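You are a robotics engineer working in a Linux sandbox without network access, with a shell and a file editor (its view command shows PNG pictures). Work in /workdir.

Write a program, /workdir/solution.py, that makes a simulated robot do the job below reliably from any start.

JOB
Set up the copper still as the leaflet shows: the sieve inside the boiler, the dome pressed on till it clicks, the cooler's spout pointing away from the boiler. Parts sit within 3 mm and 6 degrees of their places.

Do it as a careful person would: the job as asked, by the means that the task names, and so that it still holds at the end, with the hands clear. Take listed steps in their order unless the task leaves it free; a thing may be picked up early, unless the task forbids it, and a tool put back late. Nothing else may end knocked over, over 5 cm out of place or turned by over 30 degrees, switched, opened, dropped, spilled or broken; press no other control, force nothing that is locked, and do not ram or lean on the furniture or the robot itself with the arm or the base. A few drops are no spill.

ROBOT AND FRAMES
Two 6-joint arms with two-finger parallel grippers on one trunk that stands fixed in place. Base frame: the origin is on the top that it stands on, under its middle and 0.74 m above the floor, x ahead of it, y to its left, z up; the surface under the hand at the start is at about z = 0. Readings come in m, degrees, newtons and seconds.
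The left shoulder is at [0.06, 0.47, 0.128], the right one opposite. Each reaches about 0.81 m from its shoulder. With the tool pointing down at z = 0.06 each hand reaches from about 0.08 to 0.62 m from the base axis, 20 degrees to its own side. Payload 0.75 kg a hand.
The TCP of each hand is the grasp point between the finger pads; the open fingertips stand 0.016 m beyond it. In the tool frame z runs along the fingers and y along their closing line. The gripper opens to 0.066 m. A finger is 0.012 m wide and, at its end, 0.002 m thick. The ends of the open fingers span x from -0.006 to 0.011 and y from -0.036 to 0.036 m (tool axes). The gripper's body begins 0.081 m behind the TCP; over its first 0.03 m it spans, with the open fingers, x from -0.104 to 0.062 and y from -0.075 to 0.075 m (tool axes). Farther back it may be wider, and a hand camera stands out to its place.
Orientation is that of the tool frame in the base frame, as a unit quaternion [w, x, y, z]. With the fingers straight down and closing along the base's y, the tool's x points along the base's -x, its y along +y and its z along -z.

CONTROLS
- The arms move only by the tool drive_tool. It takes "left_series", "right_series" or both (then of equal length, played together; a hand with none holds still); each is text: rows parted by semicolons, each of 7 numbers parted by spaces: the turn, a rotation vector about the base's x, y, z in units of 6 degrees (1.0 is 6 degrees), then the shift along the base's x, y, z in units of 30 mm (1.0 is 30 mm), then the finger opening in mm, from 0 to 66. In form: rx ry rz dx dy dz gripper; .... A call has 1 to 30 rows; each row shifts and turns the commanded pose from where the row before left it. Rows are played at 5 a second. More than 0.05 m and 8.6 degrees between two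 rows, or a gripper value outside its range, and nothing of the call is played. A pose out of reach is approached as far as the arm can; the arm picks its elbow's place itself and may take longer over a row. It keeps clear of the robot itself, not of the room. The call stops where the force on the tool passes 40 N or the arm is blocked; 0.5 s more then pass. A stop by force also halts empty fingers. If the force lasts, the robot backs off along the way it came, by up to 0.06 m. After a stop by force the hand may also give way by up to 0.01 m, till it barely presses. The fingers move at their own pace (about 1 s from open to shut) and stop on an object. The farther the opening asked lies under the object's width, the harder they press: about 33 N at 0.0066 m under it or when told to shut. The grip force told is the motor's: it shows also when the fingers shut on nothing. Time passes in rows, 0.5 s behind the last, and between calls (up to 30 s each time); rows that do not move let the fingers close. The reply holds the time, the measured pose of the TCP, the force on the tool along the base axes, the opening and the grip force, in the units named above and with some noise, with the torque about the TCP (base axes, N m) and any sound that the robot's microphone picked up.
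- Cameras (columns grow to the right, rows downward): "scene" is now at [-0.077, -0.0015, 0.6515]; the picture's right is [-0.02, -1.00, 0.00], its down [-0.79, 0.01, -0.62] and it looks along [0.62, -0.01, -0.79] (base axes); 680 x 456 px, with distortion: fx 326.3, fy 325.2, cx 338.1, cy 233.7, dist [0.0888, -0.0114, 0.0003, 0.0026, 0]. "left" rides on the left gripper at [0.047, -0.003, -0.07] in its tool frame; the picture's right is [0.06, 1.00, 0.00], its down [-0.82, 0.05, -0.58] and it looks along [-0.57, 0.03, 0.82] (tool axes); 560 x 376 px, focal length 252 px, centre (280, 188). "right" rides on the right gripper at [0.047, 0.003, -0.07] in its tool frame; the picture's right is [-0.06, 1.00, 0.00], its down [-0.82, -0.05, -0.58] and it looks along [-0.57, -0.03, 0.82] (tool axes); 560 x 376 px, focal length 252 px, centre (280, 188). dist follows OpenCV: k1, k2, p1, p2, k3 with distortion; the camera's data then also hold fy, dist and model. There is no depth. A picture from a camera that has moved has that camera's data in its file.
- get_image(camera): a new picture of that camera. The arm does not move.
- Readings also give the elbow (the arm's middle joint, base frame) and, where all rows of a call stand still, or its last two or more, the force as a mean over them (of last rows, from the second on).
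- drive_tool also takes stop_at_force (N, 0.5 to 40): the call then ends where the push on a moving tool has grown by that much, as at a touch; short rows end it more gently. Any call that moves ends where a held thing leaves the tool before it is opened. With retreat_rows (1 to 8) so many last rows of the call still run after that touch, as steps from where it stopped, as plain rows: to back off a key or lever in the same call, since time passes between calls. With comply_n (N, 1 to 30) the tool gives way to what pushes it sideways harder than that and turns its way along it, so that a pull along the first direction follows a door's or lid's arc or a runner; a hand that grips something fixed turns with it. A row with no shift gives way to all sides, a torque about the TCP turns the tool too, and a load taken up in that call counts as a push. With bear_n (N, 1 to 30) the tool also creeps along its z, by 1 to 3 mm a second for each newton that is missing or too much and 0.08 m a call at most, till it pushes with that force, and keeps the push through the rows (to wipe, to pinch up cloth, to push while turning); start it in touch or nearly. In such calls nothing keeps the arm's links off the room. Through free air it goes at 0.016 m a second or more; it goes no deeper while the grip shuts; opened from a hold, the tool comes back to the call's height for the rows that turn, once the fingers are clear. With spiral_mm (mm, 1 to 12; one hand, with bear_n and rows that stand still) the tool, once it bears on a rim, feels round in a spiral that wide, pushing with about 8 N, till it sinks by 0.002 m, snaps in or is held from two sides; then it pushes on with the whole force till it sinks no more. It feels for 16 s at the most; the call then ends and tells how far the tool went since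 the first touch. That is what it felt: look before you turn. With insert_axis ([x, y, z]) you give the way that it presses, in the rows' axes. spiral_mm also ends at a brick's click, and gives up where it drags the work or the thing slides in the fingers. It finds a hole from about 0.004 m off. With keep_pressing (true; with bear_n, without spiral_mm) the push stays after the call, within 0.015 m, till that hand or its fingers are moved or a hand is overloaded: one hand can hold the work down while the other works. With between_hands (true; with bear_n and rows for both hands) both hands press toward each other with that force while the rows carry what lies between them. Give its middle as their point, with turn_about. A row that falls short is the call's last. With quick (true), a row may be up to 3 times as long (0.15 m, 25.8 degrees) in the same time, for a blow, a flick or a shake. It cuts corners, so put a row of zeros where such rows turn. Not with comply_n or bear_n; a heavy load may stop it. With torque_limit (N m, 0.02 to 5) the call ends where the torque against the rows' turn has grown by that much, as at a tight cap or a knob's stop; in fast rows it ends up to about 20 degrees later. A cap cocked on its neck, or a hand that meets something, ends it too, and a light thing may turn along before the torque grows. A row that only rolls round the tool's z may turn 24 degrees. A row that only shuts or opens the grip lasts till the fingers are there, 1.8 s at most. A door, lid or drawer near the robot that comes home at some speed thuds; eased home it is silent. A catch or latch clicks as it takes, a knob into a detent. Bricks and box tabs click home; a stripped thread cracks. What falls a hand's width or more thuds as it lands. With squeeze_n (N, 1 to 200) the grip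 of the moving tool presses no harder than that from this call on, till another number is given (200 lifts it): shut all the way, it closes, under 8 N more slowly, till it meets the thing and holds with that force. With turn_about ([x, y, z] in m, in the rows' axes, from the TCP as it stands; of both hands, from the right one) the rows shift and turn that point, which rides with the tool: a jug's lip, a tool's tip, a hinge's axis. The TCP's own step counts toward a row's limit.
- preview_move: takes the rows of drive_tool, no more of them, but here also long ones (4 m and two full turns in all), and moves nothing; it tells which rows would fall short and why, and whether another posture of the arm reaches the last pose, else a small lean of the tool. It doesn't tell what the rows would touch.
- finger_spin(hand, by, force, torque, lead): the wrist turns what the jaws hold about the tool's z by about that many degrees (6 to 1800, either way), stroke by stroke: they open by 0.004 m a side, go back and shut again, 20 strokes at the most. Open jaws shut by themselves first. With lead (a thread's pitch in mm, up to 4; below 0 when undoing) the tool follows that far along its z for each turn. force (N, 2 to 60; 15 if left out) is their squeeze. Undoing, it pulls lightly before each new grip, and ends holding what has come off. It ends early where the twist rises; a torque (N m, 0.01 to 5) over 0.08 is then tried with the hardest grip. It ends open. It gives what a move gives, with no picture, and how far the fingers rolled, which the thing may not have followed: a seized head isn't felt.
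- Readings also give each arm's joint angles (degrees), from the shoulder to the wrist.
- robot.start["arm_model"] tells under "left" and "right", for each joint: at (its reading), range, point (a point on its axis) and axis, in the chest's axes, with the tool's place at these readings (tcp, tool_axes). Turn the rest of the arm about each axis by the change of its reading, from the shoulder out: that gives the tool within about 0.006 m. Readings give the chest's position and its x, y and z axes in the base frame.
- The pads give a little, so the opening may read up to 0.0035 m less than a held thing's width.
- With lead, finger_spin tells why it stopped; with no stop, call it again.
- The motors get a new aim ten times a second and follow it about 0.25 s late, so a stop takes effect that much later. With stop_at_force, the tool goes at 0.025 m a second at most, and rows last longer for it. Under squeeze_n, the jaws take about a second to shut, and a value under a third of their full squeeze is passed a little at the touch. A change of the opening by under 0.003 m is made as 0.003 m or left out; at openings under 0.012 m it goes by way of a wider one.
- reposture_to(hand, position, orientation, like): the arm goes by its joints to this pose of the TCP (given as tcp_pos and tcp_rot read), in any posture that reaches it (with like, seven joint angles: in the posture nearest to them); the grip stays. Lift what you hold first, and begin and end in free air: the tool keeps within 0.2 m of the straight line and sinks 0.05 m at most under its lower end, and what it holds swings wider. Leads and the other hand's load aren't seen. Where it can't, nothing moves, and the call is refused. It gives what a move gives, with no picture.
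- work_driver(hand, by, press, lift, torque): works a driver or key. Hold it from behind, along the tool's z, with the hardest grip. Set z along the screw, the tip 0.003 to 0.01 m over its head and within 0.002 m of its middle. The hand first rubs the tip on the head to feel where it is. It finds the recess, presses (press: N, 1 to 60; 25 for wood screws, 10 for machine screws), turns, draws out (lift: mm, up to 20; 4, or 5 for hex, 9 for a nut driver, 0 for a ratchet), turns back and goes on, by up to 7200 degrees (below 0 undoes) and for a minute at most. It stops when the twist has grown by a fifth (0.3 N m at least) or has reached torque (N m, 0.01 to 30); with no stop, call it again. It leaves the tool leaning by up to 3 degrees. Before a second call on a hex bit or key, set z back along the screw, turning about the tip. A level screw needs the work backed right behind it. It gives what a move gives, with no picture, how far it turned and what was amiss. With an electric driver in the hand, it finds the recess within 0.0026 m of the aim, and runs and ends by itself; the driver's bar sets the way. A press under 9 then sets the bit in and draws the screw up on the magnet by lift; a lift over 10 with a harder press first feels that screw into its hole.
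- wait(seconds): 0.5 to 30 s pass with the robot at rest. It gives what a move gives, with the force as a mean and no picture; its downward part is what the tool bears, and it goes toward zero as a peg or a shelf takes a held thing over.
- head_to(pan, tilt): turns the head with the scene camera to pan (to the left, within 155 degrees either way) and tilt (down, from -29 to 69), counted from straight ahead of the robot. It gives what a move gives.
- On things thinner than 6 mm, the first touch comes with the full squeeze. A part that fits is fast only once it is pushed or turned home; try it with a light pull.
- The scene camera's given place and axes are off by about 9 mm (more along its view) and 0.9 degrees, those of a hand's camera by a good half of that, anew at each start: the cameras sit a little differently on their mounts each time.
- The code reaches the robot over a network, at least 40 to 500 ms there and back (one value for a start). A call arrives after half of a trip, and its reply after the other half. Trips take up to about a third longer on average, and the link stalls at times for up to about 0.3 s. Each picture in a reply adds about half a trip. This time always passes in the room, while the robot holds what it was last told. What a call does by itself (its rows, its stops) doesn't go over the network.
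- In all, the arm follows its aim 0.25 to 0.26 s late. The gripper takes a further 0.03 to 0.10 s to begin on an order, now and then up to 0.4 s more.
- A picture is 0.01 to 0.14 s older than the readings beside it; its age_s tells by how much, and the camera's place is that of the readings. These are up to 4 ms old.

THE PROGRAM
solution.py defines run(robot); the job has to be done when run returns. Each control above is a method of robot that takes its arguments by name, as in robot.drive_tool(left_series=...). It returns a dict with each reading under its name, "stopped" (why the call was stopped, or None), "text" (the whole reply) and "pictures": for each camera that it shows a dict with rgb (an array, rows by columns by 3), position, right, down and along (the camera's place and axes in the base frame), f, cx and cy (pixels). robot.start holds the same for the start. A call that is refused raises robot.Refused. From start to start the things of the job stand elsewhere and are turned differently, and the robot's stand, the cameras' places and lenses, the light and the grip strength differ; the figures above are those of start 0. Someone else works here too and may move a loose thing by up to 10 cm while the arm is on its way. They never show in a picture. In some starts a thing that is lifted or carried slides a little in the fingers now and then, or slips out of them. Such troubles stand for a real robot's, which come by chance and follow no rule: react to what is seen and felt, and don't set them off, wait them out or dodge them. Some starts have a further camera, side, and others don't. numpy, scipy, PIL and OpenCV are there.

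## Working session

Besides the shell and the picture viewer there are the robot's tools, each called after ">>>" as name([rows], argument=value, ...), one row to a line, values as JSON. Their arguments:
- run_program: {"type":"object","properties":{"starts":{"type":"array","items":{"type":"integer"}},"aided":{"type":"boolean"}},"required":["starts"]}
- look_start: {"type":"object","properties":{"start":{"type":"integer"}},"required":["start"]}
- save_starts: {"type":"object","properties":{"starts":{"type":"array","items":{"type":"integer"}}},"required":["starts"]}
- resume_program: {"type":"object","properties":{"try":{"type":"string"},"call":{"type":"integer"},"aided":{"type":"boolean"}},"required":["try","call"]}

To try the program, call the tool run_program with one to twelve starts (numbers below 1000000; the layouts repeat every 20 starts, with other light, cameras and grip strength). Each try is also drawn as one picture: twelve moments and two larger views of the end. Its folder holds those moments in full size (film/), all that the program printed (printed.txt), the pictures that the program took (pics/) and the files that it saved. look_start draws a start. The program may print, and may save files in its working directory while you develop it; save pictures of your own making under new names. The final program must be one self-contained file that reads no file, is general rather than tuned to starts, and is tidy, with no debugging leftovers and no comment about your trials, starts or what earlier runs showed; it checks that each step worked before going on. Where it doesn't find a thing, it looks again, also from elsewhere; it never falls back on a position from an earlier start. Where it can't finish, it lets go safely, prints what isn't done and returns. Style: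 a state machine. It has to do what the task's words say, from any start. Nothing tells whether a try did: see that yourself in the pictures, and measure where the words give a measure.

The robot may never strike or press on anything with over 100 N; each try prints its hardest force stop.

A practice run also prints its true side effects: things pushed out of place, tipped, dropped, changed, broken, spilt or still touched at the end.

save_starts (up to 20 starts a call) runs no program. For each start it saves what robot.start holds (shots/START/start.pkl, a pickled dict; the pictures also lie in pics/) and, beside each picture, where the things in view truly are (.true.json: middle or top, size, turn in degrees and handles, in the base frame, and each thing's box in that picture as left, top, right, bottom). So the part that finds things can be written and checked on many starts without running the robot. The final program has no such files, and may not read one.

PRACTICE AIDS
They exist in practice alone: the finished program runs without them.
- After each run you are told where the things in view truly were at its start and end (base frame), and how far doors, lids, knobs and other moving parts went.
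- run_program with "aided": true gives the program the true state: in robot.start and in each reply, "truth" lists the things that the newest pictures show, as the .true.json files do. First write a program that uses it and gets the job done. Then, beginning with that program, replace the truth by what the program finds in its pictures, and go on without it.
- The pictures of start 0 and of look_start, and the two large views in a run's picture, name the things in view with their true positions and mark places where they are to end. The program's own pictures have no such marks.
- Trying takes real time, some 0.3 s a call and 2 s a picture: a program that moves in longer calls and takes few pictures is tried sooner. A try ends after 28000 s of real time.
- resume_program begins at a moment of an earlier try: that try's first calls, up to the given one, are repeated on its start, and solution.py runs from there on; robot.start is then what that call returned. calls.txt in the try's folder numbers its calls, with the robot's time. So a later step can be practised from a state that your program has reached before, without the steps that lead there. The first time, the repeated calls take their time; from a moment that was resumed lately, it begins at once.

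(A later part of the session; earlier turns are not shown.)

```bash
cd /workdir; cat src/a_head.py src/i_look.py
```

```text
"""Sets up the copper still with two arms, guided by the three cameras.

The parts' outlines are fitted to the edges in the pictures. One Kalman filter holds where
the parts are, how each held part sits in its hand, and how far arms and cameras are from
their readings. A state machine takes the parts through the leaflet's steps in order.

Lengths are in metres, except in the shape tables, which are in millimetres.
"""
import collections
import contextlib
import copy
import functools
import itertools
from typing import NamedTuple

import cv2
import numpy as np
from scipy.sparse.csgraph import dijkstra
from scipy.spatial import ConvexHull
from scipy.spatial.transform import Rotation

MM = 0.001
DEG = np.pi / 180
UP = np.array([0.0, 0.0, 1.0])
HANDS = ("left", "right")
OTHER = {"left": "right", "right": "left"}


# ---------------------------------------------------------------- poses

def unit(v):
    return v / np.maximum(np.linalg.norm(v, axis=-1, keepdims=True), 1e-12)


def norm(v):
    return float(np.linalg.norm(v))


def dot(a, b):
    return np.einsum("...i,...i->...", a, b)


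def wrap(angle):
    return (angle + np.pi) % (2 * np.pi) - np.pi


def rot(vector):
    return cv2.Rodrigues(np.asarray(vector, float))[0]


def rotvec(matrix):
    return Rotation.from_matrix(matrix[:3, :3]).as_rotvec()


def rot_x(a):
    c, s = np.cos(a), np.sin(a)
    return np.array([[1, 0, 0], [0, c, -s], [0, s, c]])


def rot_y(a):
    c, s = np.cos(a), np.sin(a)
    return np.array([[c, 0, s], [0, 1, 0], [-s, 0, c]])


def rot_z(a):
    c, s = np.cos(a), np.sin(a)
    return np.array([[c, -s, 0], [s, c, 0], [0, 0, 1]])


def pose(position=(0, 0, 0), axes=None):
    result = np.eye(4)
    result[:3, 3] = position
    if axes is not None:
        result[:3, :3] = axes
    return result


def inverse(frame):
    return pose(-frame[:3, :3].T @ frame[:3, 3], frame[:3, :3].T)


def carry(frame, points):
    return np.asarray(points) @ frame[:3, :3].T + frame[:3, 3]


def shifted(frame, shift):
    return pose(frame[:3, 3] + shift, frame[:3, :3])


def nudged(frame, step):
    """The frame shifted by step[:3] and turned about its own origin by step[3:]."""
    return pose(frame[:3, 3] + step[:3], rot(step[3:]) @ frame[:3, :3])


def between(start, end):
    """The step for which nudged(start, step) is end."""
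    return np.r_[end[:3, 3] - start[:3, 3], rotvec(end[:3, :3] @ start[:3, :3].T)]


def lever(arm):
    """Maps the step of a frame to the step of a frame fixed to it, `arm` away."""
    result = np.eye(6)
    result[:3, 3:] = [[0, arm[2], -arm[1]], [-arm[2], 0, arm[0]], [arm[1], -arm[0], 0]]
    return result


def heading(frame):
    return float(np.arctan2(frame[1, 0], frame[0, 0]))


def lean(frame):
    return float(np.arccos(np.clip(frame[2, 2], -1, 1)))


def doubts(shift, turn):
    """The covariance of a frame's step, from deviations in mm and degrees (one for all axes, or three)."""
    return np.diag(np.r_[np.broadcast_to(shift, 3) * MM, np.broadcast_to(turn, 3) * DEG] ** 2)


def spin_doubt(frame, turn):
    """The covariance of a frame's step if it may have turned about its own z by so many degrees."""
    step = np.r_[0, 0, 0, frame[:3, 2] * turn * DEG]
    return np.outer(step, step)



# ---------------------------------------------------------------- finding things

ABOVE_ALL = 0.11    # no loose thing stands higher
STANDING_DOUBT = doubts((20, 20, 0.2), (0.1, 0.1, 10))
FALLEN_DOUBT = doubts((6, 6, 10), 12)
NUDGE_DOUBT = doubts((4, 4, 0), (0, 0, 3))
HELD_DOUBT = doubts((0.5, 0.15, 0.5), (0.6, 1.5, 0.6))
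SLIDE_DOUBT = doubts((4, 0.4, 4), (5, 8, 5))
BY_SIZE = sorted(SHAPES, key=lambda name: -SHAPES[name].radius)


class Lookout:
    """Finds the things and keeps the belief true to what the cameras show."""

    def __init__(self, rig):
        self.rig, self.belief = rig, rig.belief
        self.missing = set(SHAPES)  # things to be found; those that were known still count as obstacles
        self.unturned = set()       # things whose heading isn't settled
        self.fallen = set()         # parts that may lie anyhow
        self.refuted = []           # things, and the places where a close look didn't find them
        self.combed = {hand: [] for hand in HANDS}

    def loose(self):
        return [name for name in self.belief.things() if self.belief.parent[name] is None]

    def lose(self, name):
        self.missing.add(name)
        self.refuted.append((name, self.belief.frame(name)[:3, 3]))

    def landing(self, name):
        """A part's frame, let down onto whatever is under it."""
        shape, frame = SHAPES[name], self.belief.frame(name)
        frames = np.array([shifted(frame, -fall * UP) for fall in np.linspace(0, shape.lowest(frame), 100)])
        room = np.min([gaps([(shape, frames)], *body) for body in self.belief.bodies(name, *HANDS)], axis=0)
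        return frames[np.argmax(np.r_[room[:-1], 0] < MM)]

    def drop(self, name):
        self.belief.put(name, None, self.landing(name), FALLEN_DOUBT)
        self.fallen.add(name)

    def view(self, camera, picture, name):
        return picture, self.belief.frame(camera + " camera"), self.belief.in_sight(camera, name)

    def look(self, cameras, *names):
        """Follows the named things in new pictures, and tells how well each fits."""
        belief, qualities = self.belief, {}
        pictures = {camera: self.rig.picture(camera) for camera in cameras}
        for name in names:
            slack = NUDGE_DOUBT
            if belief.parent[name] in HANDS:
                swing = lever(belief.local[name][:3, 3] - PINCH)
                belief.loosen(name, swing @ HELD_DOUBT @ swing.T + spin_doubt(belief.local[name], HOLDS[name].play))
                slack = swing @ SLIDE_DOUBT @ swing.T
            qualities[name] = belief.track(pictures, name, slack)
        return qualities

    def review(self, camera, searching=True):
        """Checks the loose things in a new picture, and searches it for those that aren't where they were."""
        picture = self.rig.picture(camera)
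        if camera in HANDS:
            self.belief.measure(picture, camera, camera)
        qualities = self.belief.measure_all(picture, camera, [name for name in self.loose() if name not in self.fallen])
        for name in BY_SIZE if searching else ():
            if qualities.get(name, 0) > SURE_FIT:
                self.missing.discard(name)
            elif qualities.get(name, 1) < 0.3 and camera in HANDS and name != "leaflet":
                self.lose(name)
            if qualities.get(name, 1) < GOOD_FIT or name in self.missing:
                self.find(picture, camera, name)
        for name in self.unturned - self.missing:
            self.turn(picture, camera, name)
        return picture

    def stances(self, name):
        return np.concatenate([upright_stances(name)] + ([fallen_stances(name)] if name in self.fallen else []))

    def find(self, picture, camera, name):
        shape, view = SHAPES[name], self.view(camera, picture, name)
        doubted = [place for other, place in self.refuted if other == name]
        for found in search(view, shape, self.stances(name), doubts(2, (0.5, 0.5, 8))):
            wanted = SURE_FIT + 0.15 * any(norm(found.frame[:3, 3] - place) < 0.015 for place in doubted)
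            whole = len(trace(picture, view[1], (shape, found.frame)))
            if found.quality > wanted and found.length > whole / 2 and self.is_vacant(name, found.frame):
                if name in self.fallen:
                    self.found(name, found.frame, FALLEN_DOUBT)
                else:
                    place = *found.frame[:2, 3], upright_stances(name)[0, 2, 3]
                    self.found(name, pose(place, rot_z(heading(found.frame))), STANDING_DOUBT)
                self.belief.measure(picture, camera, name)
                return

    def found(self, name, frame, doubt):
        self.belief.put(name, None, frame, doubt)
        self.missing.discard(name)
        if name in ("rest", "trivet", "cooler"):
            self.unturned.add(name)

    def is_vacant(self, name, frame):
        """Whether no other thing takes up that place."""
        points = carry(frame, (SHAPES[name].balls[:, :3] + SHAPES[name].middle) / 2)
        others = [other for other in set(self.belief.things()) - self.missing - self.fallen - {name} if {name, other} != {"pipe", "rest"}]
        return all(np.mean(SHAPES[other].distance(carry(inverse(self.belief.frame(other)), points)) < MM) < 0.2 for other in others)

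    def turn(self, picture, camera, name):
        """Settles a thing's heading if one fits the picture clearly best."""
        belief, frame = self.belief, self.belief.frame(name)
        turns = around(2) if name == "rest" else headings(name)
        spin = spin_doubt(frame, 6)
        eye, others, doubt = belief.frame(camera + " camera"), belief.in_sight(camera, name), belief.doubt_between(name, camera + " camera")
        fits = [fit(picture, eye, (SHAPES[name], turned), others, doubt + spin) for turned in frame @ turns]
        scores = np.array([found.length * (found.quality - GOOD_FIT) for found in fits])
        best, period = fits[scores.argmax()], PERIODS[name] * DEG
        apart = np.array([wrap(heading(inverse(best.frame) @ found.frame) * 2 * np.pi / period) for found in fits]) * period / (2 * np.pi)
        margin = scores.max() - scores[np.abs(apart) > 20 * DEG].max(initial=0)
        if margin > 3:
            belief.local[name] = frame @ pose(axes=rot_z(heading(inverse(frame) @ best.frame)))
            belief.loosen(name, spin)
            belief.measure(picture, camera, name)
        if margin > 8 and camera in HANDS:
            self.unturned.discard(name)
        return margin

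    def park(self, hand):
        if sweep(self.belief.reading[hand] - PARKED) > 0.03:
            self.rig.travel(Space(self.belief, hand), PARKED + self.belief.offset[hand])

    def scan(self):
        """Looks over the table with the head, to the sides too if something is missing."""
        self.review("scene")
        if self.missing - {"leaflet"}:
            for pan in (28, -28, 0):
                self.rig.turn_head(pan, 55)
                self.review("scene")

    def visit(self, hand, points, distances, visited, watched=(), opening=NEARLY_SHUT):
        """Brings a hand's camera over one of the points, in a posture unlike those visited. Tells whether there was one."""
        postures = np.concatenate([viewpoints(self.belief, hand, point, distances, (-20, 0, 20, 40)) for point in points])
        novelty = np.full(len(postures), 5.0)
        for other in visited:
            novelty = np.minimum(novelty, unlike(postures, other))
        space = Space(self.belief, hand, floor=ABOVE_ALL)
        posture = best_view(space, postures, -novelty, watched)
        if posture is not None:
            self.rig.grip[hand] = opening
            self.rig.travel(space, posture)
            visited.append(posture)
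        return posture is not None

    def calibrate(self):
        """Looks at the things from several postures of each arm, which tells how far the arms are from their readings."""
        belief, records = self.belief, []
        for hand in HANDS:
            points = [belief.frame(name)[:3, 3] for name in self.loose() if name != "leaflet"]
            points = [(2 * point + np.mean(points, axis=0)) / 3 for point in points]
            visited = []
            for k, opening in enumerate((WIDE_OPEN, 0.03, WIDE_OPEN, NEARLY_SHUT, NEARLY_SHUT, NEARLY_SHUT)):
                if self.visit(hand, points if k else [np.mean(points, axis=0)], (0.26, 0.33) if k else (0.35,), visited, (), opening):
                    records.append((hand, self.review(hand, searching=k > 1), dict(belief.reading), dict(belief.opening)))
            self.park(hand)
        records.append(("scene", self.rig.picture("scene"), dict(belief.reading), dict(belief.opening)))
        belief.start_over()
        for camera, picture, readings, openings in records:
            for hand in HANDS:
                belief.read_arm(hand, readings[hand], openings[hand])
            if camera in HANDS:
                belief.measure(picture, camera, camera)
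            belief.measure_all(picture, camera, self.loose())

    def comb(self, hands):
        """Looks down on the table with the hands' cameras till everything is found and its heading is settled."""
        for hand in hands:
            visited, side = self.combed[hand], np.sign(SHOULDERS[hand][1, 3])
            for name in 2 * self.loose():
                body = SHAPES[name], self.belief.frame(name)
                if name in self.unturned and self.visit(hand, [body[1][:3, 3]], (0.24, 0.3), visited, [body]):
                    self.review(hand)
            for x, y in ((0.5, 0.1), (0.52, 0.33), (0.25, 0.3), (0.22, 0.05)):
                if self.missing - {"leaflet"} and self.visit(hand, [(x, side * y, 0)], (0.3, 0.36), visited):
                    self.review(hand)
            self.park(hand)

    def inspect(self, name, hands):
        """Settles how a fallen part lies, from close views of the place where it is thought to be."""
        belief, shape, views = self.belief, SHAPES[name], []
        body = shape, belief.frame(name)
        place = carry(body[1], shape.middle)
        for hand in sorted(hands, key=lambda hand: norm(SHOULDERS[hand][:3, 3] - place)):
            visited = []
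            while len(views) < 3 and self.visit(hand, [place], (0.23, 0.3), visited, [body]):
                views.append(self.view(hand, self.review(hand, searching=False), name))
            self.park(hand)
        frames = [body[1]]
        for view, height in itertools.product(views, {0, 0.04 * round(shape.lowest(body[1]) / 0.04)}):
            frames += [found.frame for found in search(view, shape, pose(height * UP) @ self.stances(name), FALLEN_DOUBT, place, 0.15)[:5]]
        fits = [fit_views(views, shape, frame, 4 * FALLEN_DOUBT) for frame in frames if views]
        fits = [found for found in fits if found.quality > 0.6 and shape.lowest(found.frame) > -3 * MM and self.is_vacant(name, found.frame)]
        if not fits:
            self.lose(name)
            return
        frame = max(fits, key=lambda found: np.sqrt(found.length) * (found.quality - GOOD_FIT)).frame
        if name not in PERIODS:
            frame = frame @ pose(axes=rot_z(np.arctan2(frame[2, 1], frame[2, 0])))
        self.found(name, shifted(frame, max(0, -shape.lowest(frame)) * UP), doubts(1, 2))
        self.fallen.discard(name)
```

```bash
cd /workdir; cat src/j_job.py
```

```text
# ---------------------------------------------------------------- the job

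MOST_TRIES = 10     # with one part
MOST_SETBACKS = 4   # within one try


class Job:
    """The state machine. Each state is a method that returns the next state; a setback leads to `recover`."""

    def __init__(self, robot):
        self.rig = Rig(robot)
        self.belief, self.lookout = self.rig.belief, Lookout(self.rig)
        self.done, self.tries, self.setbacks, self.calibrated = [], collections.Counter(), 0, False
        self.part, self.move, self.way_back, self.helper = None, None, None, None

    def run(self):
        state = self.clear_view
        while state:
            try:
                state = state()
            except (Setback, self.rig.robot.Refused) as setback:
                print(f"Setback: {setback}")
                self.belief.shunned.append({hand: self.belief.angles(hand) for hand in HANDS})
                self.setbacks += 1
                state = self.recover if self.setbacks <= MOST_SETBACKS else self.finish

    # ---- states

    def clear_view(self):
        for hand in HANDS:
            posture = self.belief.angles(hand)
            raised = posture + np.array([0, -20, 10, 0, 0, 0]) * DEG
            for goal in (raised, np.r_[posture[0], PARKED[1:]], PARKED):
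                self.rig.follow(hand, [goal], BRISK)
        self.rig.turn_head(0, 55)
        return self.survey

    def survey(self):
        lookout, free = self.lookout, [hand for hand in HANDS if not self.belief.held(hand)]
        for hand in sorted(free, key=lambda hand: hand != self.helper):
            lookout.park(hand)
        for name in lookout.fallen.intersection(self.belief.things()) - lookout.missing:
            lookout.inspect(name, free)
        lookout.scan()
        if not self.calibrated and len(lookout.loose()) > 3:
            return self.calibrate
        lookout.comb(free)
        return self.choose

    def calibrate(self):
        self.lookout.calibrate()
        self.calibrated = True
        return self.survey

    def choose(self):
        self.part = next((part for part in SEATS if part not in self.done), None)
        self.tries[self.part] += 1
        self.setbacks = 0
        if self.part is None or self.tries[self.part] > MOST_TRIES:
            return self.finish
        if {"base", self.part} & (self.lookout.missing | self.lookout.fallen):
            self.lookout.fallen |= {self.part} & self.lookout.missing
            return self.survey
        if self.holding():
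            return self.bring
        self.move = plan_move(self.belief, self.part)
        if self.move is None:
            print(f"Neither hand can take the {self.part} as it lies.")
            self.lookout.fallen.add(self.part)
            self.tries[self.part] += 3
            return self.survey
        return self.approach

    def approach(self):
        belief, rig, part, hand = self.belief, self.rig, self.part, self.move.hand
        rig.grip[hand] = clear_opening(part)
        rig.travel(Space(belief, hand), belief.solve(hand, backed(self.at_part(), 0.05, 0.04)))
        self.spot()
        for back in (0.03, 0.015):
            rig.reach(hand, backed(self.at_part(), back), 2 * GENTLE)
            self.spot()
        self.close_in(0.015)
        self.close_in(0)
        self.spot()
        self.close_in(0)
        return self.grasp

    def grasp(self):
        belief, rig, part, hand = self.belief, self.rig, self.part, self.move.hand
        source = self.source()
        self.way_back = self.move._replace(goal=belief.frame(part), seat=source)
        rig.set_fingers(hand, 0.0)
        if not -3.5 * MM < belief.opening[hand] - HOLDS[part].width * MM < 3 * MM or belief.opening[hand] < MM:
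            raise Setback(f"the fingers did not close on the {part}")
        belief.loosen(part, doubts((1, 1, 0.2), 1))
        belief.attach(part, hand)
        rig.load[hand] = HOLDS[part].weight
        rig.shift(hand, (LIFT + source.depth * MM) * UP)
        self.lookout.look([hand], part)
        return self.bring

    def bring(self):
        self.move = plan_move(self.belief, self.part) or self.way_back
        self.hover()
        self.call_helper()
        self.watch()
        self.rig.reach(self.move.hand, self.over_goal(0.009))
        self.watch()
        return self.insert

    def insert(self):
        self.rig.heard_click = False
        self.lower(2.5 * MM)
        self.watch()
        for _ in range(3):
            self.lower(-np.inf)
            self.rig.load[self.move.hand] = 0
            self.look()
            if self.clicks() and (self.rig.heard_click or self.sits(height=5.5 * MM)):
                return self.press
            if self.sits(turn=3 * DEG):
                return self.release
            self.bear(0)
        raise Setback(f"the {self.part} did not sink into its place")

    def press(self):
        for force in range(8, 34, 3):
            if not self.rig.heard_click:
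                self.bear(force)
        if not self.rig.heard_click:
            raise Setback(f"the {self.part} did not click")
        return self.release

    def release(self):
        self.bear(0)
        self.belief.attach(self.part, "base" if self.move.seat is SEATS[self.part] else None)
        self.belief.loosen(self.part, doubts(1.5, 2))
        self.let_go()
        return self.check

    def check(self):
        quality = self.look()[self.part]
        if self.move.seat is LYING or quality < FAINT_FIT:
            self.lookout.drop(self.part)
        elif self.move.seat is SEATS[self.part]:
            if not self.sits() and not self.clicks():
                raise Setback(f"the {self.part} does not sit in its place")
            self.done.append(self.part)
            self.belief.shunned.clear()
        return self.survey

    def recover(self):
        belief, part = self.belief, self.part
        if self.holding() and belief.opening[self.move.hand] < 0.4 * HOLDS[part].width * MM:
            self.lookout.drop(part)
        if self.holding() and self.clicks() and self.rig.heard_click:
            return self.release
        if self.holding():
            self.rig.load[self.move.hand] = HOLDS[part].weight
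            self.bear(0)
            self.withdraw((0, LIFT))
        elif self.move:
            self.let_go()
        return self.survey

    def finish(self):
        steps = [self.take_back, self.set_down, self.release] if self.holding() else []
        for step in steps + [functools.partial(self.lookout.park, hand) for hand in HANDS]:
            with contextlib.suppress(Setback, self.rig.robot.Refused):
                step()
        left = [part for part in SEATS if part not in self.done]
        print("Not in place: " + ", ".join(left) + "." if left else "The still is set up.")

    # ---- taking a part

    def holding(self):
        return self.move is not None and self.belief.held(self.move.hand) is not None

    def at_part(self):
        return self.belief.frame(self.part) @ self.move.grip

    def source(self):
        """The seat that the part is taken out of."""
        for seat in (SEATS[self.part], IN_REST, IN_STAND):
            if all(name in self.belief.things() for name, _, _ in seat.mates):
                if norm(between(seat_frame(self.belief, seat), self.belief.frame(self.part))[:3]) < 0.012:
                    return seat
        return ON_TABLE if lean(self.belief.frame(self.part)) < 20 * DEG else LYING

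    def spot(self):
        self.belief.loosen(self.part, doubts((1, 1, 0), (0, 0, 0.5)))
        if self.lookout.look([self.move.hand], self.part)[self.part] < FAINT_FIT:
            self.lookout.lose(self.part)
            raise Setback(f"the {self.part} is not where it was")

    def close_in(self, back):
        """Centres the open fingers on the part, so far back from where they hold it."""
        for _ in range(10):
            tool, goal = self.belief.frame(self.move.hand), backed(self.at_part(), back)
            off, way = carry(goal, PINCH) - carry(tool, PINCH), tool[:3, 2]
            if norm(np.cross(off, way)) < 0.7 * MM and off @ way < MM:
                break
            self.rig.inch(self.move.hand, way, np.clip(0.8 * off @ way, 0, 5 * MM), carry(tool, PINCH), 0.8 * off,
                          0.5 * between(tool, goal)[3:] @ way)

    def let_go(self):
        hand = self.move.hand
        self.rig.load[hand] = 0
        self.rig.set_fingers(hand, max(self.rig.grip[hand], clear_opening(self.part)))
        self.withdraw((0.03, 0), (0.05, 0.04))

    def withdraw(self, *steps):
        """Takes a hand that is close to something so far back and up, as far as the arm reaches."""
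        belief, hand = self.belief, self.move.hand
        if Space(belief, hand).clearance(belief.angles(hand)[None])[0] < ROOMY:
            for tool in [backed(belief.frame(hand), *step) for step in steps]:
                if np.isfinite(belief.solve(hand, tool)).all():
                    self.rig.reach(hand, tool)

    # ---- setting a part down

    def clicks(self):
        return self.move.seat is SEATS["dome"]

    def goal(self):
        seat = self.move.seat
        if not seat.mates:
            return self.move.goal
        frames = seat_frame(self.belief, seat) @ around(seat.spins)
        return min(frames, key=lambda frame: norm(between(frame, self.move.goal)[3:]))

    def over_goal(self, height):
        """The tool frame that holds the part at a height over the rim of its seat."""
        return shifted(self.goal(), (self.move.seat.depth * MM + height) * UP) @ inverse(self.belief.local[self.part])

    def misfit(self):
        """The part's mating points, the way from each to its place, and the turn that is still wanted."""
        seat, frame, goal = self.move.seat, self.belief.frame(self.part), self.goal()
        points = np.array([own for _, _, own in seat.mates] or [ORIGIN]) * MM
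        twist = wrap(heading(goal) - heading(frame)) * (0 < seat.spins < ANY)
        return carry(frame, points), carry(goal, points) - carry(frame, points), twist

    def sits(self, height=2.5 * MM, turn=5 * DEG):
        seat, (_, off, twist) = self.move.seat, self.misfit()
        near = np.linalg.norm(off[:, :2], axis=1).max() < 3 * MM and -off[:, 2].min() < height
        upright = lean(self.belief.frame(self.part)) < 6 * DEG
        unsure = np.sqrt(self.belief.doubt_between(self.part, "base")[5, 5])
        return not seat.mates or near and upright and (seat.spins == ANY or abs(twist) + unsure < turn)

    def hover(self):
        hand = self.move.hand
        self.rig.travel(Space(self.belief, hand), self.belief.solve(hand, self.over_goal(LIFT)), STEADY)

    def call_helper(self):
        """Brings the other hand's camera to where it sees the part and its seat from the side."""
        belief, part, hand, other = self.belief, self.part, self.move.hand, OTHER[self.move.hand]
        low = self.over_goal(0)
        lowered = SHAPES[part], low @ belief.local[part]
        space = Space(belief, other, extra=[lowered, *belief.arm_bodies(hand, within_reach(hand, belief.solve(hand, low)))])
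        point = carry(self.goal(), SHAPES[part].middle * [0, 0, 0.6])
        postures = viewpoints(belief, other, point, (0.16, 0.2, 0.26, 0.34), (25, 40, 55))
        eyes = (belief.tool(other, postures) @ belief.local[other + " camera"])[:, :3, 3] - point
        costs = 8 * np.linalg.norm(eyes, axis=1) + 1.5 * (1 - (unit(eyes) @ low[:3, 1]) ** 2)
        costs += 1.5 * HOLDS[part].play * (unit(eyes) @ self.goal()[:3, 1]) ** 2   # a spout's heading shows best from its front
        watched = [lowered] + [(SHAPES[name], belief.frame(name)) for name, _, _ in self.move.seat.mates]
        posture = best_view(space, postures, costs, watched)
        self.helper = "scene" if posture is None else other
        if posture is not None:
            self.rig.grip[other] = NEARLY_SHUT
            self.rig.travel(space, posture)

    def look(self):
        """Measures the part and what is to bear it, with both cameras."""
        return self.lookout.look((self.move.hand, self.helper), *carriers(self.move.seat), self.part)

    def watch(self):
        qualities = self.look()
        for name in (self.part, *(mate[0] for mate in self.move.seat.mates)):
            if qualities[name] < GOOD_FIT:
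                if name in self.lookout.loose():
                    self.lookout.lose(name)
                raise Setback(f"the {name} is not where it was")

    def lower(self, height):
        """Lowers the part, keeping it in line with its seat, to a height over the rim or till it bears on something."""
        stalled, trims, depth = 0.0, 0, self.move.seat.depth * MM
        for _ in range(50):
            points, off, twist = self.misfit()
            over_rim, aside = -off[:, 2].max() - depth, np.linalg.norm(off[:, :2], axis=1).max()
            if over_rim < height + MM or stalled > (3 * MM if over_rim + depth < 1.5 * MM else 7 * MM):
                return
            trimming = depth and 0 < over_rim < 3.5 * MM and aside > (0.7 + 0.05 * trims) * MM
            advance = 0 if trimming else 2 * MM
            gain = 0.55 if over_rim > 0 else 0.5 * ramp(aside, 0.7 * MM, 2.5 * MM)
            gone = self.rig.inch(self.move.hand, -UP, advance, points.mean(axis=0), gain * off.mean(axis=0), -0.55 * twist)
            trims += bool(trimming)
            stalled = 0 if gone > MM and over_rim + depth > -2 * MM else stalled + advance - min(gone, MM)
        raise Setback(f"the {self.part} did not come to rest")

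    def bear(self, force):
        self.rig.push(self.move.hand, carry(self.belief.frame(self.move.hand), PINCH), -force * UP)

    def take_back(self):
        """Brings the part over where it came from; if there is no way there, it is to go straight down."""
        below = self.move._replace(goal=self.lookout.landing(self.part), seat=LYING)
        try:
            self.move = self.way_back
            self.hover()
        except Setback:
            self.move = below

    def set_down(self):
        self.rig.reach(self.move.hand, self.over_goal(0.009))
        self.lower(-np.inf)


def run(robot):
    Job(robot).run()
```

```bash
cd /workdir; cat src/c_things.py src/d_vision.py
```

```text
# ---------------------------------------------------------------- the things of the job

def board(length, width, height, bevel):
    x, y = length / 2, width / 2
    return Block(WOOD, np.vstack([box_corners((-x, -y, bevel), (x, y, height - bevel)),
                                  box_corners((bevel - x, bevel - y, 0), (x - bevel, y - bevel, height))]))


def post(radius, bore, floor, height, x=0.0):
    return Lathe(WOOD, [(0, 10), (radius, 10), (radius, height), (bore, height), (bore, floor), (0, floor)], x)


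def socket(floor):
    return [(8.9, floor + 14, CREASE), (6.5, floor + 14, CREASE), (5.7, floor + 13), (5.7, floor), (0, floor)]


def slab(width, section):
    return [(x, y, z) for x in (-width / 2, width / 2) for y, z in section]


RING, PEDESTAL = -70, 85    # along the base
LEG = (PEDESTAL - RING) / 2

SHAPES = {
    "leaflet": Shape(
        Block(WHITE, slab(420, [(-96.5, 2), (-93, 0), (42, 263), (38.5, 265)])),
        Block(WOOD, slab(400, [(-90, 0), (96.5, 0), (20, 215)]), outlined=False)),
    "base": Shape(
        board(270, 130, 18, 2),
        Lathe(IRON, [(23.5, 18), (36.5, 18), (36.5, 22), (35.5, 23), (24.5, 23), (23.5, 22)], RING),
        Lathe(IRON, [(0, 18), (23.5, 18), (14.3, 27), (14.3, 46), (32, 58), (32, 70), (30.4, 70), (29.6, 69), (29.6, 62),
                     (0, 62)], PEDESTAL)),
    "rest": Shape(board(205, 60, 12, 1), post(11, 6.5, 59, 73, -LEG), post(11, 6.5, 14, 28, LEG)),
    "stand": Shape(board(50, 50, 12, 1), post(8, 3.8, 14, 28)),
    "burner": Shape(
        Lathe(BRASS, [(0, 0), (21.7, 0), (22.8, 1.4), (22.8, 19), (7, 25), (7, 29), (0, 29)]),
        Lathe(WHITE, [(0, 28), (3, 28), (3, 35), (0, 35)])),
    "trivet": Shape(
        Lathe(IRON, [(37.4, 0), (41, 0), (41, 10), (37.4, 10)]),
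        Lathe(IRON, [(37.4, 40), (41, 40), (41, 50), (38.4, 50), (37.4, 49)]),
        *[Block(IRON, box_corners((37.4, -4.6, 9), (40.8, 4.6, 41)) @ rot_z(angle * DEG).T)
          for angle in (45, 135, 225, 315)]),
    "boiler": Shape(
        Lathe(COPPER, [(0, 0), (34.6, 0), (41.9, 5.2), (46.4, 12.2), (49.2, 21.2), (48.8, 30.2), (45, 38.2), (38.4, 47.2),
                       (28.5, 54.2), (24.2, 56.9), (24.2, 76, CREASE), (21.3, 76, CREASE), (20.3, 75), (20.3, 60), (0, 60)])),
    "sieve": Shape(
        Disc(IRON, 14.6, 21.9),
        Lathe(STEEL, [(0, 0), (15.8, 0), (16.8, 1), (16.8, 20.3), (19.8, 20.3), (19.8, 21.9), (14.6, 21.9, UNSEEN),
                      (14.6, 2), (2.5, 2), (2.5, 33.9), (5.9, 33.9), (5.9, 46), (5, 47), (0, 47)])),
    "dome": Shape(
        Lathe(COPPER, [(0, 0), (18.4, 0), (19.4, 1), (19.4, 8.2), (24.7, 8.2), (28, 14.8), (28.5, 21.8), (25.1, 28.8),
                       (18, 34.8), (10.8, 40.8), (8.9, 46.8), *socket(46)])),
    "cooler": Shape(
        Lathe(COPPER, [(0, 0), (27, 0), (28.6, 1.8), (28.6, 70), (25.5, 70, CREASE), (25.5, 62), (8.9, 62), *socket(70)]),
        Tube(COPPER, [(28, 0, 19.4), (49.1, 0, 17.8), (56.2, 0, 6.5)], 3.1)),
    "pipe": Shape(
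        Tube(COPPER, [(3 - LEG, 0, 77), (-37.3, 0, 81), (69.8, 0, 49), (LEG, 0, 38.8), (LEG, 0, 20)], 4.9),
        Lathe(COPPER, [(0, 45), (4.3, 45), (4.9, 45.6), (4.9, 85), (0, 85)], -LEG),
        Lathe(COPPER, [(0, 0), (4.3, 0), (4.9, 0.6), (4.9, 20), (0, 21)], LEG),
        Lathe(BRASS, [(0, 84), (6.4, 84), (6.4, 101), (4, 101, CREASE), (3.1, 100), (3.1, 87), (0, 87)], -LEG)),
    "thermometer": Shape(
        Disc(WHITE, 14.9, 28),
        Lathe(STEEL, [(0, 0), (2, 0), (2.5, 0.6), (2.5, 14), (6, 14), (6, 18), (15, 18), (15, 28, ONE_SIDED), (0, 28)])),
}


def around(count):
    return np.array([pose(axes=rot_z(2 * np.pi * k / count)) for k in range(count)])


def pinches_around(height, radius=0.0):
    """Places to pinch a round part; the fingers close along y, across its axis or on its wall."""
    places = around(24) @ pose((0, radius * MM, height * MM))
    return np.concatenate([places @ half for half in around(2)]) if radius else places


def pinches_on_pipe():
    """Places on its long run, and on either leg."""
    start, axis, length = SHAPES["pipe"].solids[0].bars[1]
    run = [pose(start + axis * share * length, rot(axis * roll * DEG)) @ half
           for share in (0.25, 0.45, 0.65) for roll in (-90, -45, -30, -15, 0, 15, 30, 45, 90) for half in around(2)]
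    return np.concatenate([run, pose((-LEG * MM, 0, 0)) @ pinches_around(94), pose((LEG * MM, 0, 0)) @ pinches_around(29)])


class Seat(NamedTuple):
    mates: tuple    # each: the thing that carries the part, a point on that thing, and the part's point that lies there
    depth: float    # how far the part sinks in
    spins: int      # how many headings of the part are as good as each other


class Hold(NamedTuple):
    pinches: np.ndarray
    width: float
    weight: float   # N
    play: float = 0     # degrees by which a part whose heading matters may roll between the fingers


ANY = 24
ORIGIN = (0, 0, 0)
SEATS = {   # in the leaflet's order
    "burner": Seat((("base", (RING, 0, 18), ORIGIN),), 5, ANY),
    "trivet": Seat((("base", (RING, 0, 18), ORIGIN),), 5, 4),
    "boiler": Seat((("trivet", (0, 0, 45), ORIGIN),), 5, ANY),
    "sieve": Seat((("boiler", (0, 0, 44), ORIGIN),), 32, ANY),
    "dome": Seat((("boiler", (0, 0, 68), ORIGIN),), 8, ANY),
    "cooler": Seat((("base", (PEDESTAL, 0, 62), ORIGIN),), 8, 1),
    "pipe": Seat((("dome", (0, 0, 46), (-LEG, 0, 45)), ("cooler", (0, 0, 70), (LEG, 0, 0))), 14, 1),
    "thermometer": Seat((("pipe", (-LEG, 0, 87), ORIGIN),), 14, ANY),
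}
ON_TABLE, LYING = Seat((), 0, ANY), Seat((), 0, 0)
IN_STAND = Seat((("stand", (0, 0, 14), ORIGIN),), 14, ANY)
IN_REST = Seat((("rest", (-LEG, 0, 59), (-LEG, 0, 45)), ("rest", (LEG, 0, 14), (LEG, 0, 0))), 14, 1)
HOLDS = {
    "burner": Hold(pinches_around(15), 45, 1.0),
    "trivet": Hold(pinches_around(46, 39.2), 3.6, 1.3),
    "boiler": Hold(pinches_around(68), 48, 3.0),
    "sieve": Hold(pinches_around(42), 12, 0.3),
    "dome": Hold(pinches_around(54), 18, 0.9),
    "cooler": Hold(pinches_around(78), 18, 2.0, play=4),
    "pipe": Hold(pinches_on_pipe(), 11, 0.7),
    "thermometer": Hold(pinches_around(25), 30, 0.2),
}
PERIODS = {"leaflet": 360, "base": 360, "rest": 360, "stand": 90, "trivet": 90, "cooler": 360, "pipe": 360}


def carriers(seat):
    """The things that bear a part in a seat, from the table up."""
    names = {name for mate, _, _ in seat.mates for name in (mate, *carriers(SEATS.get(mate, ON_TABLE)))}
    return [name for name in SHAPES if name in names]


def headings(name, pitch=15):
    """Turns about its own axis that show a thing differently."""
    return np.array([pose(axes=rot_z(angle * DEG)) for angle in range(0, PERIODS.get(name, 1), pitch)])


def upright_stances(name):
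    """The frames in which a thing stands ready; the pipe lies in its rest, and the leaflet faces the robot."""
    frames = pose((0, 0, 14 * MM * (name == "pipe"))) @ headings(name, 120 if name == "cooler" else 15)
    return frames[frames[:, 0, 1] > 0.6] if name == "leaflet" else frames


def fallen_stances(name):
    """The frames in which a part may come to lie on the table."""
    shape = SHAPES[name]
    section = np.c_[np.linalg.norm(shape.balls[:, :2], axis=1), shape.balls[:, 2]][shape.balls[:, 3] == 0]
    hull = ConvexHull(np.r_[section, section * [-1, 1]].round(5))
    wide = np.linalg.norm(np.diff(hull.points[hull.simplices], axis=1)[:, 0], axis=1) > 9.5 * MM
    turns = [rot_y(-np.arctan2(abs(out), -up)) for out, up, _ in hull.equations[wide] if out > -1e-6 and up > -0.8]
    if name == "pipe":
        turns = [rot_y(-np.pi / 2) @ rot_z(side * np.pi / 2) for side in (1, -1)]
    if name == "trivet":
        turns = [rot_y(-np.pi / 2) @ rot_z(angle * DEG) for angle in (0, 30, 60)]
    return np.concatenate([around(18) @ pose(-shape.lowest(pose(axes=turn)) * UP, turn) for turn in turns])

# ---------------------------------------------------------------- pictures

TABLE_TONE = np.array([5.05, 0.14, 0.25])   # a light wooden top, as tone() gives it
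DIRECTIONS = 12
TILE = 48           # pixels within which a thing looks much the same
SHORTEST = 12       # samples of an outline that are worth fitting
FAINT_FIT, GOOD_FIT, SURE_FIT = 0.38, 0.5, 0.68     # shares of an outline that lie on edges
FINEST = 0.6 * MM   # a grain is a pixel, or this much of a thing that is near
EDGE_DOUBT = 0.5    # grains
SWELL, SWELL_DOUBT = -0.2, 0.25     # pixels by which blur shifts a thing's border outward


def tone(rgb):
    """Log brightness, log red over green and log green over blue."""
    logs = np.log(rgb + np.float32(6))
    return np.stack([np.log(rgb.mean(axis=-1) + 6), logs[..., 0] - logs[..., 1], logs[..., 1] - logs[..., 2]], -1)


def ramp(value, low, high):
    return np.clip((value - low) / (high - low), 0, 1)


def likeness(material, inner, outer):
    """How much a step between two tones (taken relative to the table's) looks like a material's border."""
    light, red, yellow = np.moveaxis(inner, -1, 0)
    lighter, redder, yellower = np.moveaxis(inner - outer, -1, 0)
    if material in (IRON, ROBOT):
        return ramp(-light, 0.35, 0.7) * ramp(-lighter, 0.05, 0.3) * ramp(-red, -0.45, -0.25)
    if material == COPPER:
        return ramp(red, 0.14, 0.3) * ramp(redder, 0.01, 0.08) * ramp(red - 0.5 * yellow, 0, 0.1)
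    if material == WOOD:
        return ramp(red, 0.04, 0.12) * ramp(-red, -0.45, -0.33) * ramp(redder + yellower, 0.04, 0.14)
    if material == BRASS:
        return ramp(yellow - red, 0.08, 0.22) * ramp(yellower - redder, 0.02, 0.12) * ramp(light, -1.6, -1.2)
    if material == WHITE:
        return ramp(-red - yellow, 0, 0.1) * ramp(light, -0.2, 0.05) * ramp(lighter, 0.05, 0.2)
    return (ramp(-red, -0.16, -0.08) * ramp(-yellow, -0.25, -0.15) * ramp(light, -1.4, -1) * ramp(-light, -0.1, 0.05)
            * np.maximum(ramp(-redder - yellower, 0.01, 0.06), 0.7 * ramp(np.abs(lighter), 0.05, 0.15)))


class Picture:
    def __init__(self, data):
        self.rgb = cv2.GaussianBlur(np.asarray(data["rgb"], np.float32), (0, 0), 0.6)
        self.size = np.array(self.rgb.shape[1::-1])
        self.focal = np.array([data["f"], data.get("fy", data["f"])])
        self.centre = np.array([data["cx"], data["cy"]]) - 0.5
        self.distortion = np.asarray(data.get("dist", np.zeros(5)), float)
        axes = Rotation.from_matrix(np.c_[data["right"], data["down"], data["along"]]).as_matrix()
        self.told = pose(data["position"], axes)
        tones = tone(self.rgb[::5, ::5].reshape(-1, 3))
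        self.table = TABLE_TONE
        for width in ((0.7, 0.14, 0.2), (0.5, 0.06, 0.08)):
            alike = (np.abs(tones - self.table) < width).all(axis=1)
            if alike.sum() > 50:
                self.table = np.median(tones[alike], axis=0)
        self.borders, self.maps = None, {}

    def project(self, camera, points):
        local = (points - camera[:3, 3]) @ camera[:3, :3]
        flat = local[..., :2] / np.maximum(local[..., 2:], 1e-4)
        if self.distortion.any():
            k1, k2, p1, p2, k3 = self.distortion
            x, y = np.moveaxis(np.clip(flat, -2, 2), -1, 0)
            r2 = np.minimum(x * x + y * y, 3)
            flat = flat * (1 + r2 * (k1 + r2 * (k2 + r2 * k3)))[..., None] + np.stack(
                [2 * p1 * x * y + p2 * (r2 + 2 * x * x), p1 * (r2 + 2 * y * y) + 2 * p2 * x * y], -1)
        return flat * self.focal + self.centre

    def rays(self, camera, pixels):
        flat = ((np.asarray(pixels, float) - self.centre) / self.focal).reshape(-1, 1, 2)
        flat = cv2.undistortPoints(flat, np.eye(3), self.distortion)[:, 0]
        return unit(np.c_[flat, np.ones(len(flat))]) @ camera[:3, :3].T

    def holds(self, pixels, margin=3):
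        return ((pixels > margin) & (pixels < self.size - 1 - margin)).all(axis=-1)

    def sample(self, pixels):
        return cv2.remap(self.rgb, pixels.astype(np.float32), None, cv2.INTER_CUBIC,
                         borderMode=cv2.BORDER_REPLICATE).clip(0, 255)

    def find_borders(self):
        smooth = cv2.GaussianBlur(self.rgb, (0, 0), 0.8)
        mixed = smooth + 1.5 * (smooth - smooth.mean(axis=2, keepdims=True))
        dx, dy = cv2.Sobel(mixed, -1, 1, 0), cv2.Sobel(mixed, -1, 0, 1)
        rows, columns = np.nonzero(cv2.Canny(dx.astype(np.int16), dy.astype(np.int16), 16, 30, L2gradient=True))
        dx, dy = dx[rows, columns], dy[rows, columns]
        angle = np.arctan2(2 * dot(dx, dy), dot(dx, dx) - dot(dy, dy)) / 2
        pixels, step = np.c_[columns, rows], 1.7 * np.c_[np.cos(angle), np.sin(angle)]
        spots = np.clip(np.round([pixels - step, pixels + step]).astype(int), 0, self.size - 1)
        behind, ahead = tone(self.rgb[spots[..., 1], spots[..., 0]]) - self.table
        return np.r_[pixels, pixels], np.r_[angle, angle + np.pi], np.r_[behind, ahead], np.r_[ahead, behind]

    def distances(self, material):
        """For each outward direction, every pixel's distance to such a border of the material."""
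        if material not in self.maps:
            self.borders = self.borders or self.find_borders()
            pixels, angles, inner, outer = self.borders
            alike = likeness(material, inner, outer) > 0.35
            pixels, angles, maps = pixels[alike], angles[alike], []
            for k in range(DIRECTIONS):
                facing = np.abs(wrap(angles - 2 * np.pi * k / DIRECTIONS)) < 2 * np.pi / DIRECTIONS
                blank = np.ones(self.rgb.shape[:2], np.uint8)
                blank[pixels[facing, 1], pixels[facing, 0]] = 0
                maps.append(np.minimum(cv2.distanceTransform(blank, cv2.DIST_L2, 3), 300))
            self.maps[material] = np.array(maps)
        return self.maps[material]

    def closeness(self, outline, pixels, blur):
        """How well the outline lies on borders, for each set of pixels that it might be drawn at."""
        spots = np.clip((pixels + 0.5).astype(int), 0, self.size - 1)
        direction = np.round(np.arctan2(*outline.normal.T[::-1]) / (2 * np.pi) * DIRECTIONS).astype(int) % DIRECTIONS
        distance = np.zeros(pixels.shape[:2], np.float32)
        for material in np.unique(outline.material):
            own = outline.material == material
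            distance[:, own] = self.distances(material)[direction[own], spots[:, own, 1], spots[:, own, 0]]
        return np.where(self.holds(pixels, 0), 1 / (1 + (distance / blur) ** 2), 0.15).mean(axis=1)

    def steps(self, outline, reach, grain, leniency):
        """The likeliest edges across each sample of an outline: their offsets in grains and their weights."""
        offsets = np.arange(-reach - 2, reach + 2.1, 0.5)
        line = outline.pixel[:, None] + grain * offsets[:, None] * outline.normal[:, None]
        side = (outline.normal[:, ::-1] * [1, -1])[:, None]
        colours = (self.sample(line - side) + self.sample(line) + self.sample(line + side)) / 3
        change = colours[:, 2:] - colours[:, :-2]
        grey = change.mean(axis=2)
        strength = np.sqrt(grey ** 2 + 1.5 * ((change - grey[..., None]) ** 2).sum(axis=2))
        before, peak, after = strength[:, 2:-4], strength[:, 3:-3], strength[:, 4:-2]
        tones = tone(colours) - self.table
        alike = np.zeros(peak.shape)
        for material in np.unique(outline.material):
            own = outline.material == material
            alike[own] = likeness(material, tones[own, 1:-7], tones[own, 7:-1])
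        alike[~outline.border] = 0.4
        weight = ((peak > before) & (peak >= after)) * ramp(peak, 1.5, 4) * peak / (peak + 6) * (leniency + (1 - leniency) * alike)
        place = offsets[4:-4] + 0.25 * (after - before) / np.maximum(2 * peak - before - after, 1e-6)
        best = np.argsort(-weight, axis=1)[:, :4]
        weight = np.take_along_axis(weight, best, 1)
        return np.where(weight > 0, np.take_along_axis(place, best, 1), 0), weight


class Outline:
    """Visible samples of things' edges, as columns of equal length."""

    def __init__(self, **columns):
        self.__dict__.update(columns)

    def __len__(self):
        return len(self.point)

    def __getitem__(self, chosen):
        return Outline(**{name: column[chosen] for name, column in vars(self).items()})

    def thinned(self, count):
        return self[np.unique(np.linspace(0, len(self) - 1, min(count, len(self))).astype(int))]


def cast(eye, rays, bodies):
    """Distance and material of what each ray meets first among the bodies, each a shape with its frame."""
    depth, material = np.full(len(rays), np.inf), np.full(len(rays), TABLE)
    for shape, frame in bodies:
        found, kind = shape.hit((eye - frame[:3, 3]) @ frame[:3, :3], rays @ frame[:3, :3])
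        material, depth = np.where(found < depth, kind, material), np.minimum(found, depth)
    return depth, material


def in_line(eye, body, others):
    """Those of the other bodies that may show in front of a body or behind it."""
    offsets = np.array([carry(frame, shape.middle) - eye for shape, frame in [body, *others]])
    sines = np.array([shape.radius for shape, _ in [body, *others]]) / np.linalg.norm(offsets, axis=1)
    widths = np.where(sines < 1, np.arcsin(np.minimum(sines, 1)), np.pi)
    apart = np.arccos(np.clip(unit(offsets[1:]) @ unit(offsets[0]), -1, 1))
    return list(itertools.compress(others, apart < widths[0] + widths[1:]))


def trace(picture, camera, body, others=(), spacing=2.0):
    """The outline that a body should show among the others."""
    (shape, frame), eye = body, camera[:3, 3]
    number, point, tangent, outward, crease = shape.outline(carry(inverse(frame), eye))
    line = Outline(number=number, point=carry(frame, point), tangent=tangent @ frame[:3, :3].T,
                   outward=outward @ frame[:3, :3].T, border=~crease, material=shape.materials[number])
    line.pixel = picture.project(camera, line.point)
    ahead = (line.point - eye) @ camera[:3, 2]
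    line = line[picture.holds(line.pixel) & (ahead > np.maximum(0.03, 0.5 * np.linalg.norm(line.point - eye, axis=1)))]
    line.flow = (picture.project(camera, line.point[:, None] + 1e-5 * np.eye(3)) - line.pixel[:, None]).swapaxes(1, 2) / 1e-5
    normal = unit(dot(line.flow, line.tangent[:, None]))[:, ::-1] * [1, -1]
    line.normal = normal * np.where(dot(normal, dot(line.flow, line.outward[:, None])) < 0, -1, 1)[:, None]
    line.pull = np.einsum("ni,nij->nj", line.normal, line.flow)
    cell = np.c_[line.pixel // spacing, np.round(line.normal)].astype(int) @ [1, 1 << 12, 1 << 24, 1 << 27]
    order = np.lexsort((line.number * 7919 % 101, cell))
    order = order[np.arange(len(order)) - np.searchsorted(cell[order], cell[order]) < 3]
    line, cell, bodies = line[order], cell[order], [body, *in_line(eye, body, others)]
    distance = np.linalg.norm(line.point - eye, axis=1)
    rays = (line.point - eye) / distance[:, None]
    shown = np.flatnonzero(cast(eye, rays, bodies)[0] > distance - 0.5 * MM)
    shown = shown[np.unique(cell[shown], return_index=True)[1]]
    line = line[shown]
    depth, beside = cast(eye, unit(rays[shown] + unit(line.pull) * 2 / picture.focal[0]), bodies)
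    line.border &= beside != line.material
    dark = np.isin(line.material, (IRON, ROBOT)) & np.isin(beside, (IRON, ROBOT))
    return line[~dark & (depth > distance[shown] - 0.01)]


class Fit(NamedTuple):
    frame: np.ndarray
    information: np.ndarray     # about a step of the frame
    quality: float              # the share of the outline that lies on edges
    length: int                 # outline samples in view


def seek(picture, line, origin, doubt):
    """The step of a body, within a covariance, that lays its outline best on the picture's borders."""
    values, vectors = np.linalg.eigh(doubt)
    root = vectors * np.sqrt(np.abs(values))
    flow = np.concatenate([line.flow, np.cross((line.point - origin)[:, None], line.flow)], axis=2) @ root
    _, sizes, ways = np.linalg.svd(flow.reshape(-1, 6) / np.sqrt(len(line)), full_matrices=False)
    if sizes[0] < 1.2:
        return np.zeros(6)
    flow, chance = (flow.reshape(-1, 6) @ ways.T).astype(np.float32), np.random.default_rng(0)
    guesses = chance.normal(size=(int(np.clip(100 * np.prod(np.maximum(sizes / 2, 1)), 200, 2500)), 6))
    guesses[0] = 0
    for blur in np.geomspace(max(2, sizes[0] / 4), 1.3, 3 + int(np.log2(sizes[0]))):
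        pixels = line.pixel.astype(np.float32) + (guesses.astype(np.float32) @ flow.T).reshape(len(guesses), -1, 2)
        score = picture.closeness(line, pixels, blur) - 0.003 * dot(guesses, guesses)
        best = guesses[np.argsort(-score)[:15]]
        guesses = np.r_[best, np.repeat(best, 20, axis=0) + chance.normal(size=(300, 6)) * np.minimum(0.5, 0.6 * blur / sizes)]
    return root @ ((best[0] * (sizes > 0.5)) @ ways)


def fit(picture, camera, body, others, doubt, leniency=0.04):
    """Lays a body's outline on the picture's edges. Doubt is the covariance of its frame as the
    camera sees it, and leniency the weight of an edge whose colours don't suit the body."""
    shape, start = body
    frame, prior = start, np.diag(np.full(7, 1 / SWELL_DOUBT ** 2))
    prior[:6, :6] = np.linalg.inv(doubt)
    line = trace(picture, camera, body, others)
    if line.border.sum() >= SHORTEST:
        frame = nudged(start, seek(picture, line[line.border].thinned(120), start[:3, 3], doubt))
    for reach in (5, 3, 3, 3):
        if frame is not start:
            line = trace(picture, camera, (shape, frame), others)
        if len(line) < SHORTEST:
            return Fit(start, np.zeros((6, 6)), 0.0, len(line))
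        grain = max(1, FINEST * np.median(np.linalg.norm(line.pull, axis=1)))
        places, weights = picture.steps(line, reach, grain, leniency)
        slopes = np.c_[line.pull, np.cross(line.point - frame[:3, 3], line.pull), line.border] / grain
        so_far, step = np.r_[between(start, frame), -SWELL], np.r_[np.zeros(6), SWELL]
        for width in np.geomspace(0.6 * reach, 1, 6):
            share = weights / (1 + ((places - (slopes @ step)[:, None]) / width) ** 2) ** 2
            place, weight = np.take_along_axis(places, share.argmax(axis=1)[:, None], 1)[:, 0], share.max(axis=1)
            weighted = slopes.T * weight / EDGE_DOUBT ** 2
            step = np.linalg.solve(weighted @ slopes + prior, weighted @ place - prior @ so_far)
        frame = nudged(frame, step[:6])
        if np.abs(slopes[:, :6] @ step[:6]).max() < 0.7:
            break
    full = weighted @ slopes
    information = full[:6, :6] - np.outer(full[:6, 6], full[:6, 6]) / (full[6, 6] + prior[6, 6])
    telling = 0.3 + line.border * np.where(line.material == STEEL, 0.3, 1)     # steel mirrors the table
    return Fit(frame, information, np.average(ramp(weight, 0.04, 0.25), weights=telling) - leniency / 4, len(line))


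def fit_views(views, shape, frame, doubt):
    """One fit to several views, each a picture with its camera and the other bodies in it."""
    fits = {}
    for k, (picture, camera, others) in 2 * list(enumerate(views)):
        known = np.linalg.inv(doubt) + sum(found.information for other, found in fits.items() if other != k and found.quality > GOOD_FIT)
        fits[k] = fit(picture, camera, (shape, frame), others, np.linalg.inv(known) + doubts(0.6, 0.5))
        frame = fits[k].frame if fits[k].quality > GOOD_FIT else frame
    lengths = [found.length + 1 for found in fits.values()]
    return Fit(frame, known, np.average([found.quality for found in fits.values()], weights=lengths), sum(lengths))


def search(view, shape, stances, doubt, place=(0.3, 0, 0), reach=0.7):
    """The best fits of a shape within reach of a place, near one of the stances (its frames at x = y = 0)."""
    picture, camera, others = view
    eye, height = camera[:3, 3], np.mean([carry(stance, shape.middle)[2] for stance in stances])
    distances, seeds = np.min([picture.distances(material) for material in set(shape.materials)], axis=0), []
    for corner in itertools.product(*(range(0, size, TILE) for size in picture.size)):
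        slope = -picture.rays(camera, np.add(corner, TILE / 2))[0, 2]
        if slope < 0.2 or eye[2] < height + 0.05:
            continue
        radius = shape.radius * picture.focal[0] * slope / (eye[2] - height)
        stride = int(np.clip(radius / 8, 2, 8))
        pixels = np.mgrid[:TILE:stride, :TILE:stride].reshape(2, -1).T + corner
        pixels = pixels[picture.holds(pixels)]
        pixels = pixels[(distances[:, pixels[:, 1], pixels[:, 0]] < 1.2 * radius).mean(axis=0) > 0.55]
        if not len(pixels):
            continue
        rays = picture.rays(camera, pixels)
        spots = eye + rays * ((height - eye[2]) / rays[:, 2:])
        unhidden = cast(eye, rays, others)[0] > np.linalg.norm(spots - eye, axis=1) - 2 * shape.radius
        rays = rays[unhidden & (spots[:, 0] > 0.03) & (np.linalg.norm((spots - place)[:, :2], axis=1) < reach)]
        for stance in stances if len(rays) else ():
            middle = carry(stance, shape.middle)
            spots = eye + rays * ((middle[2] - eye[2]) / rays[:, 2:])
            centre = spots.mean(axis=0)
            line = trace(picture, camera, (shape, shifted(stance, centre - middle)), spacing=max(2, radius / 7))
            line = line[line.border].thinned(60)
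            if len(line) >= SHORTEST:
                score = picture.closeness(line, line.pixel + np.einsum("nij,mj->mni", line.flow, spots - centre), stride)
                seeds.append((score.max(), spots[score.argmax()], shifted(stance, spots[score.argmax()] - middle)))
    tried, fits = [], []
    for score, spot, frame in sorted(seeds, key=lambda seed: -seed[0]):
        if len(tried) < 16 and score > 0.3 and sum(norm(spot - other) < shape.radius for other in tried) < 3 + len(stances) // 20:
            tried.append(spot)
            fits.append(fit(picture, camera, (shape, frame), others, doubt + doubts(np.array([1, 1, 0]) * shape.radius / 0.012, 0)))
    return sorted(fits, key=lambda found: -found.quality)
```

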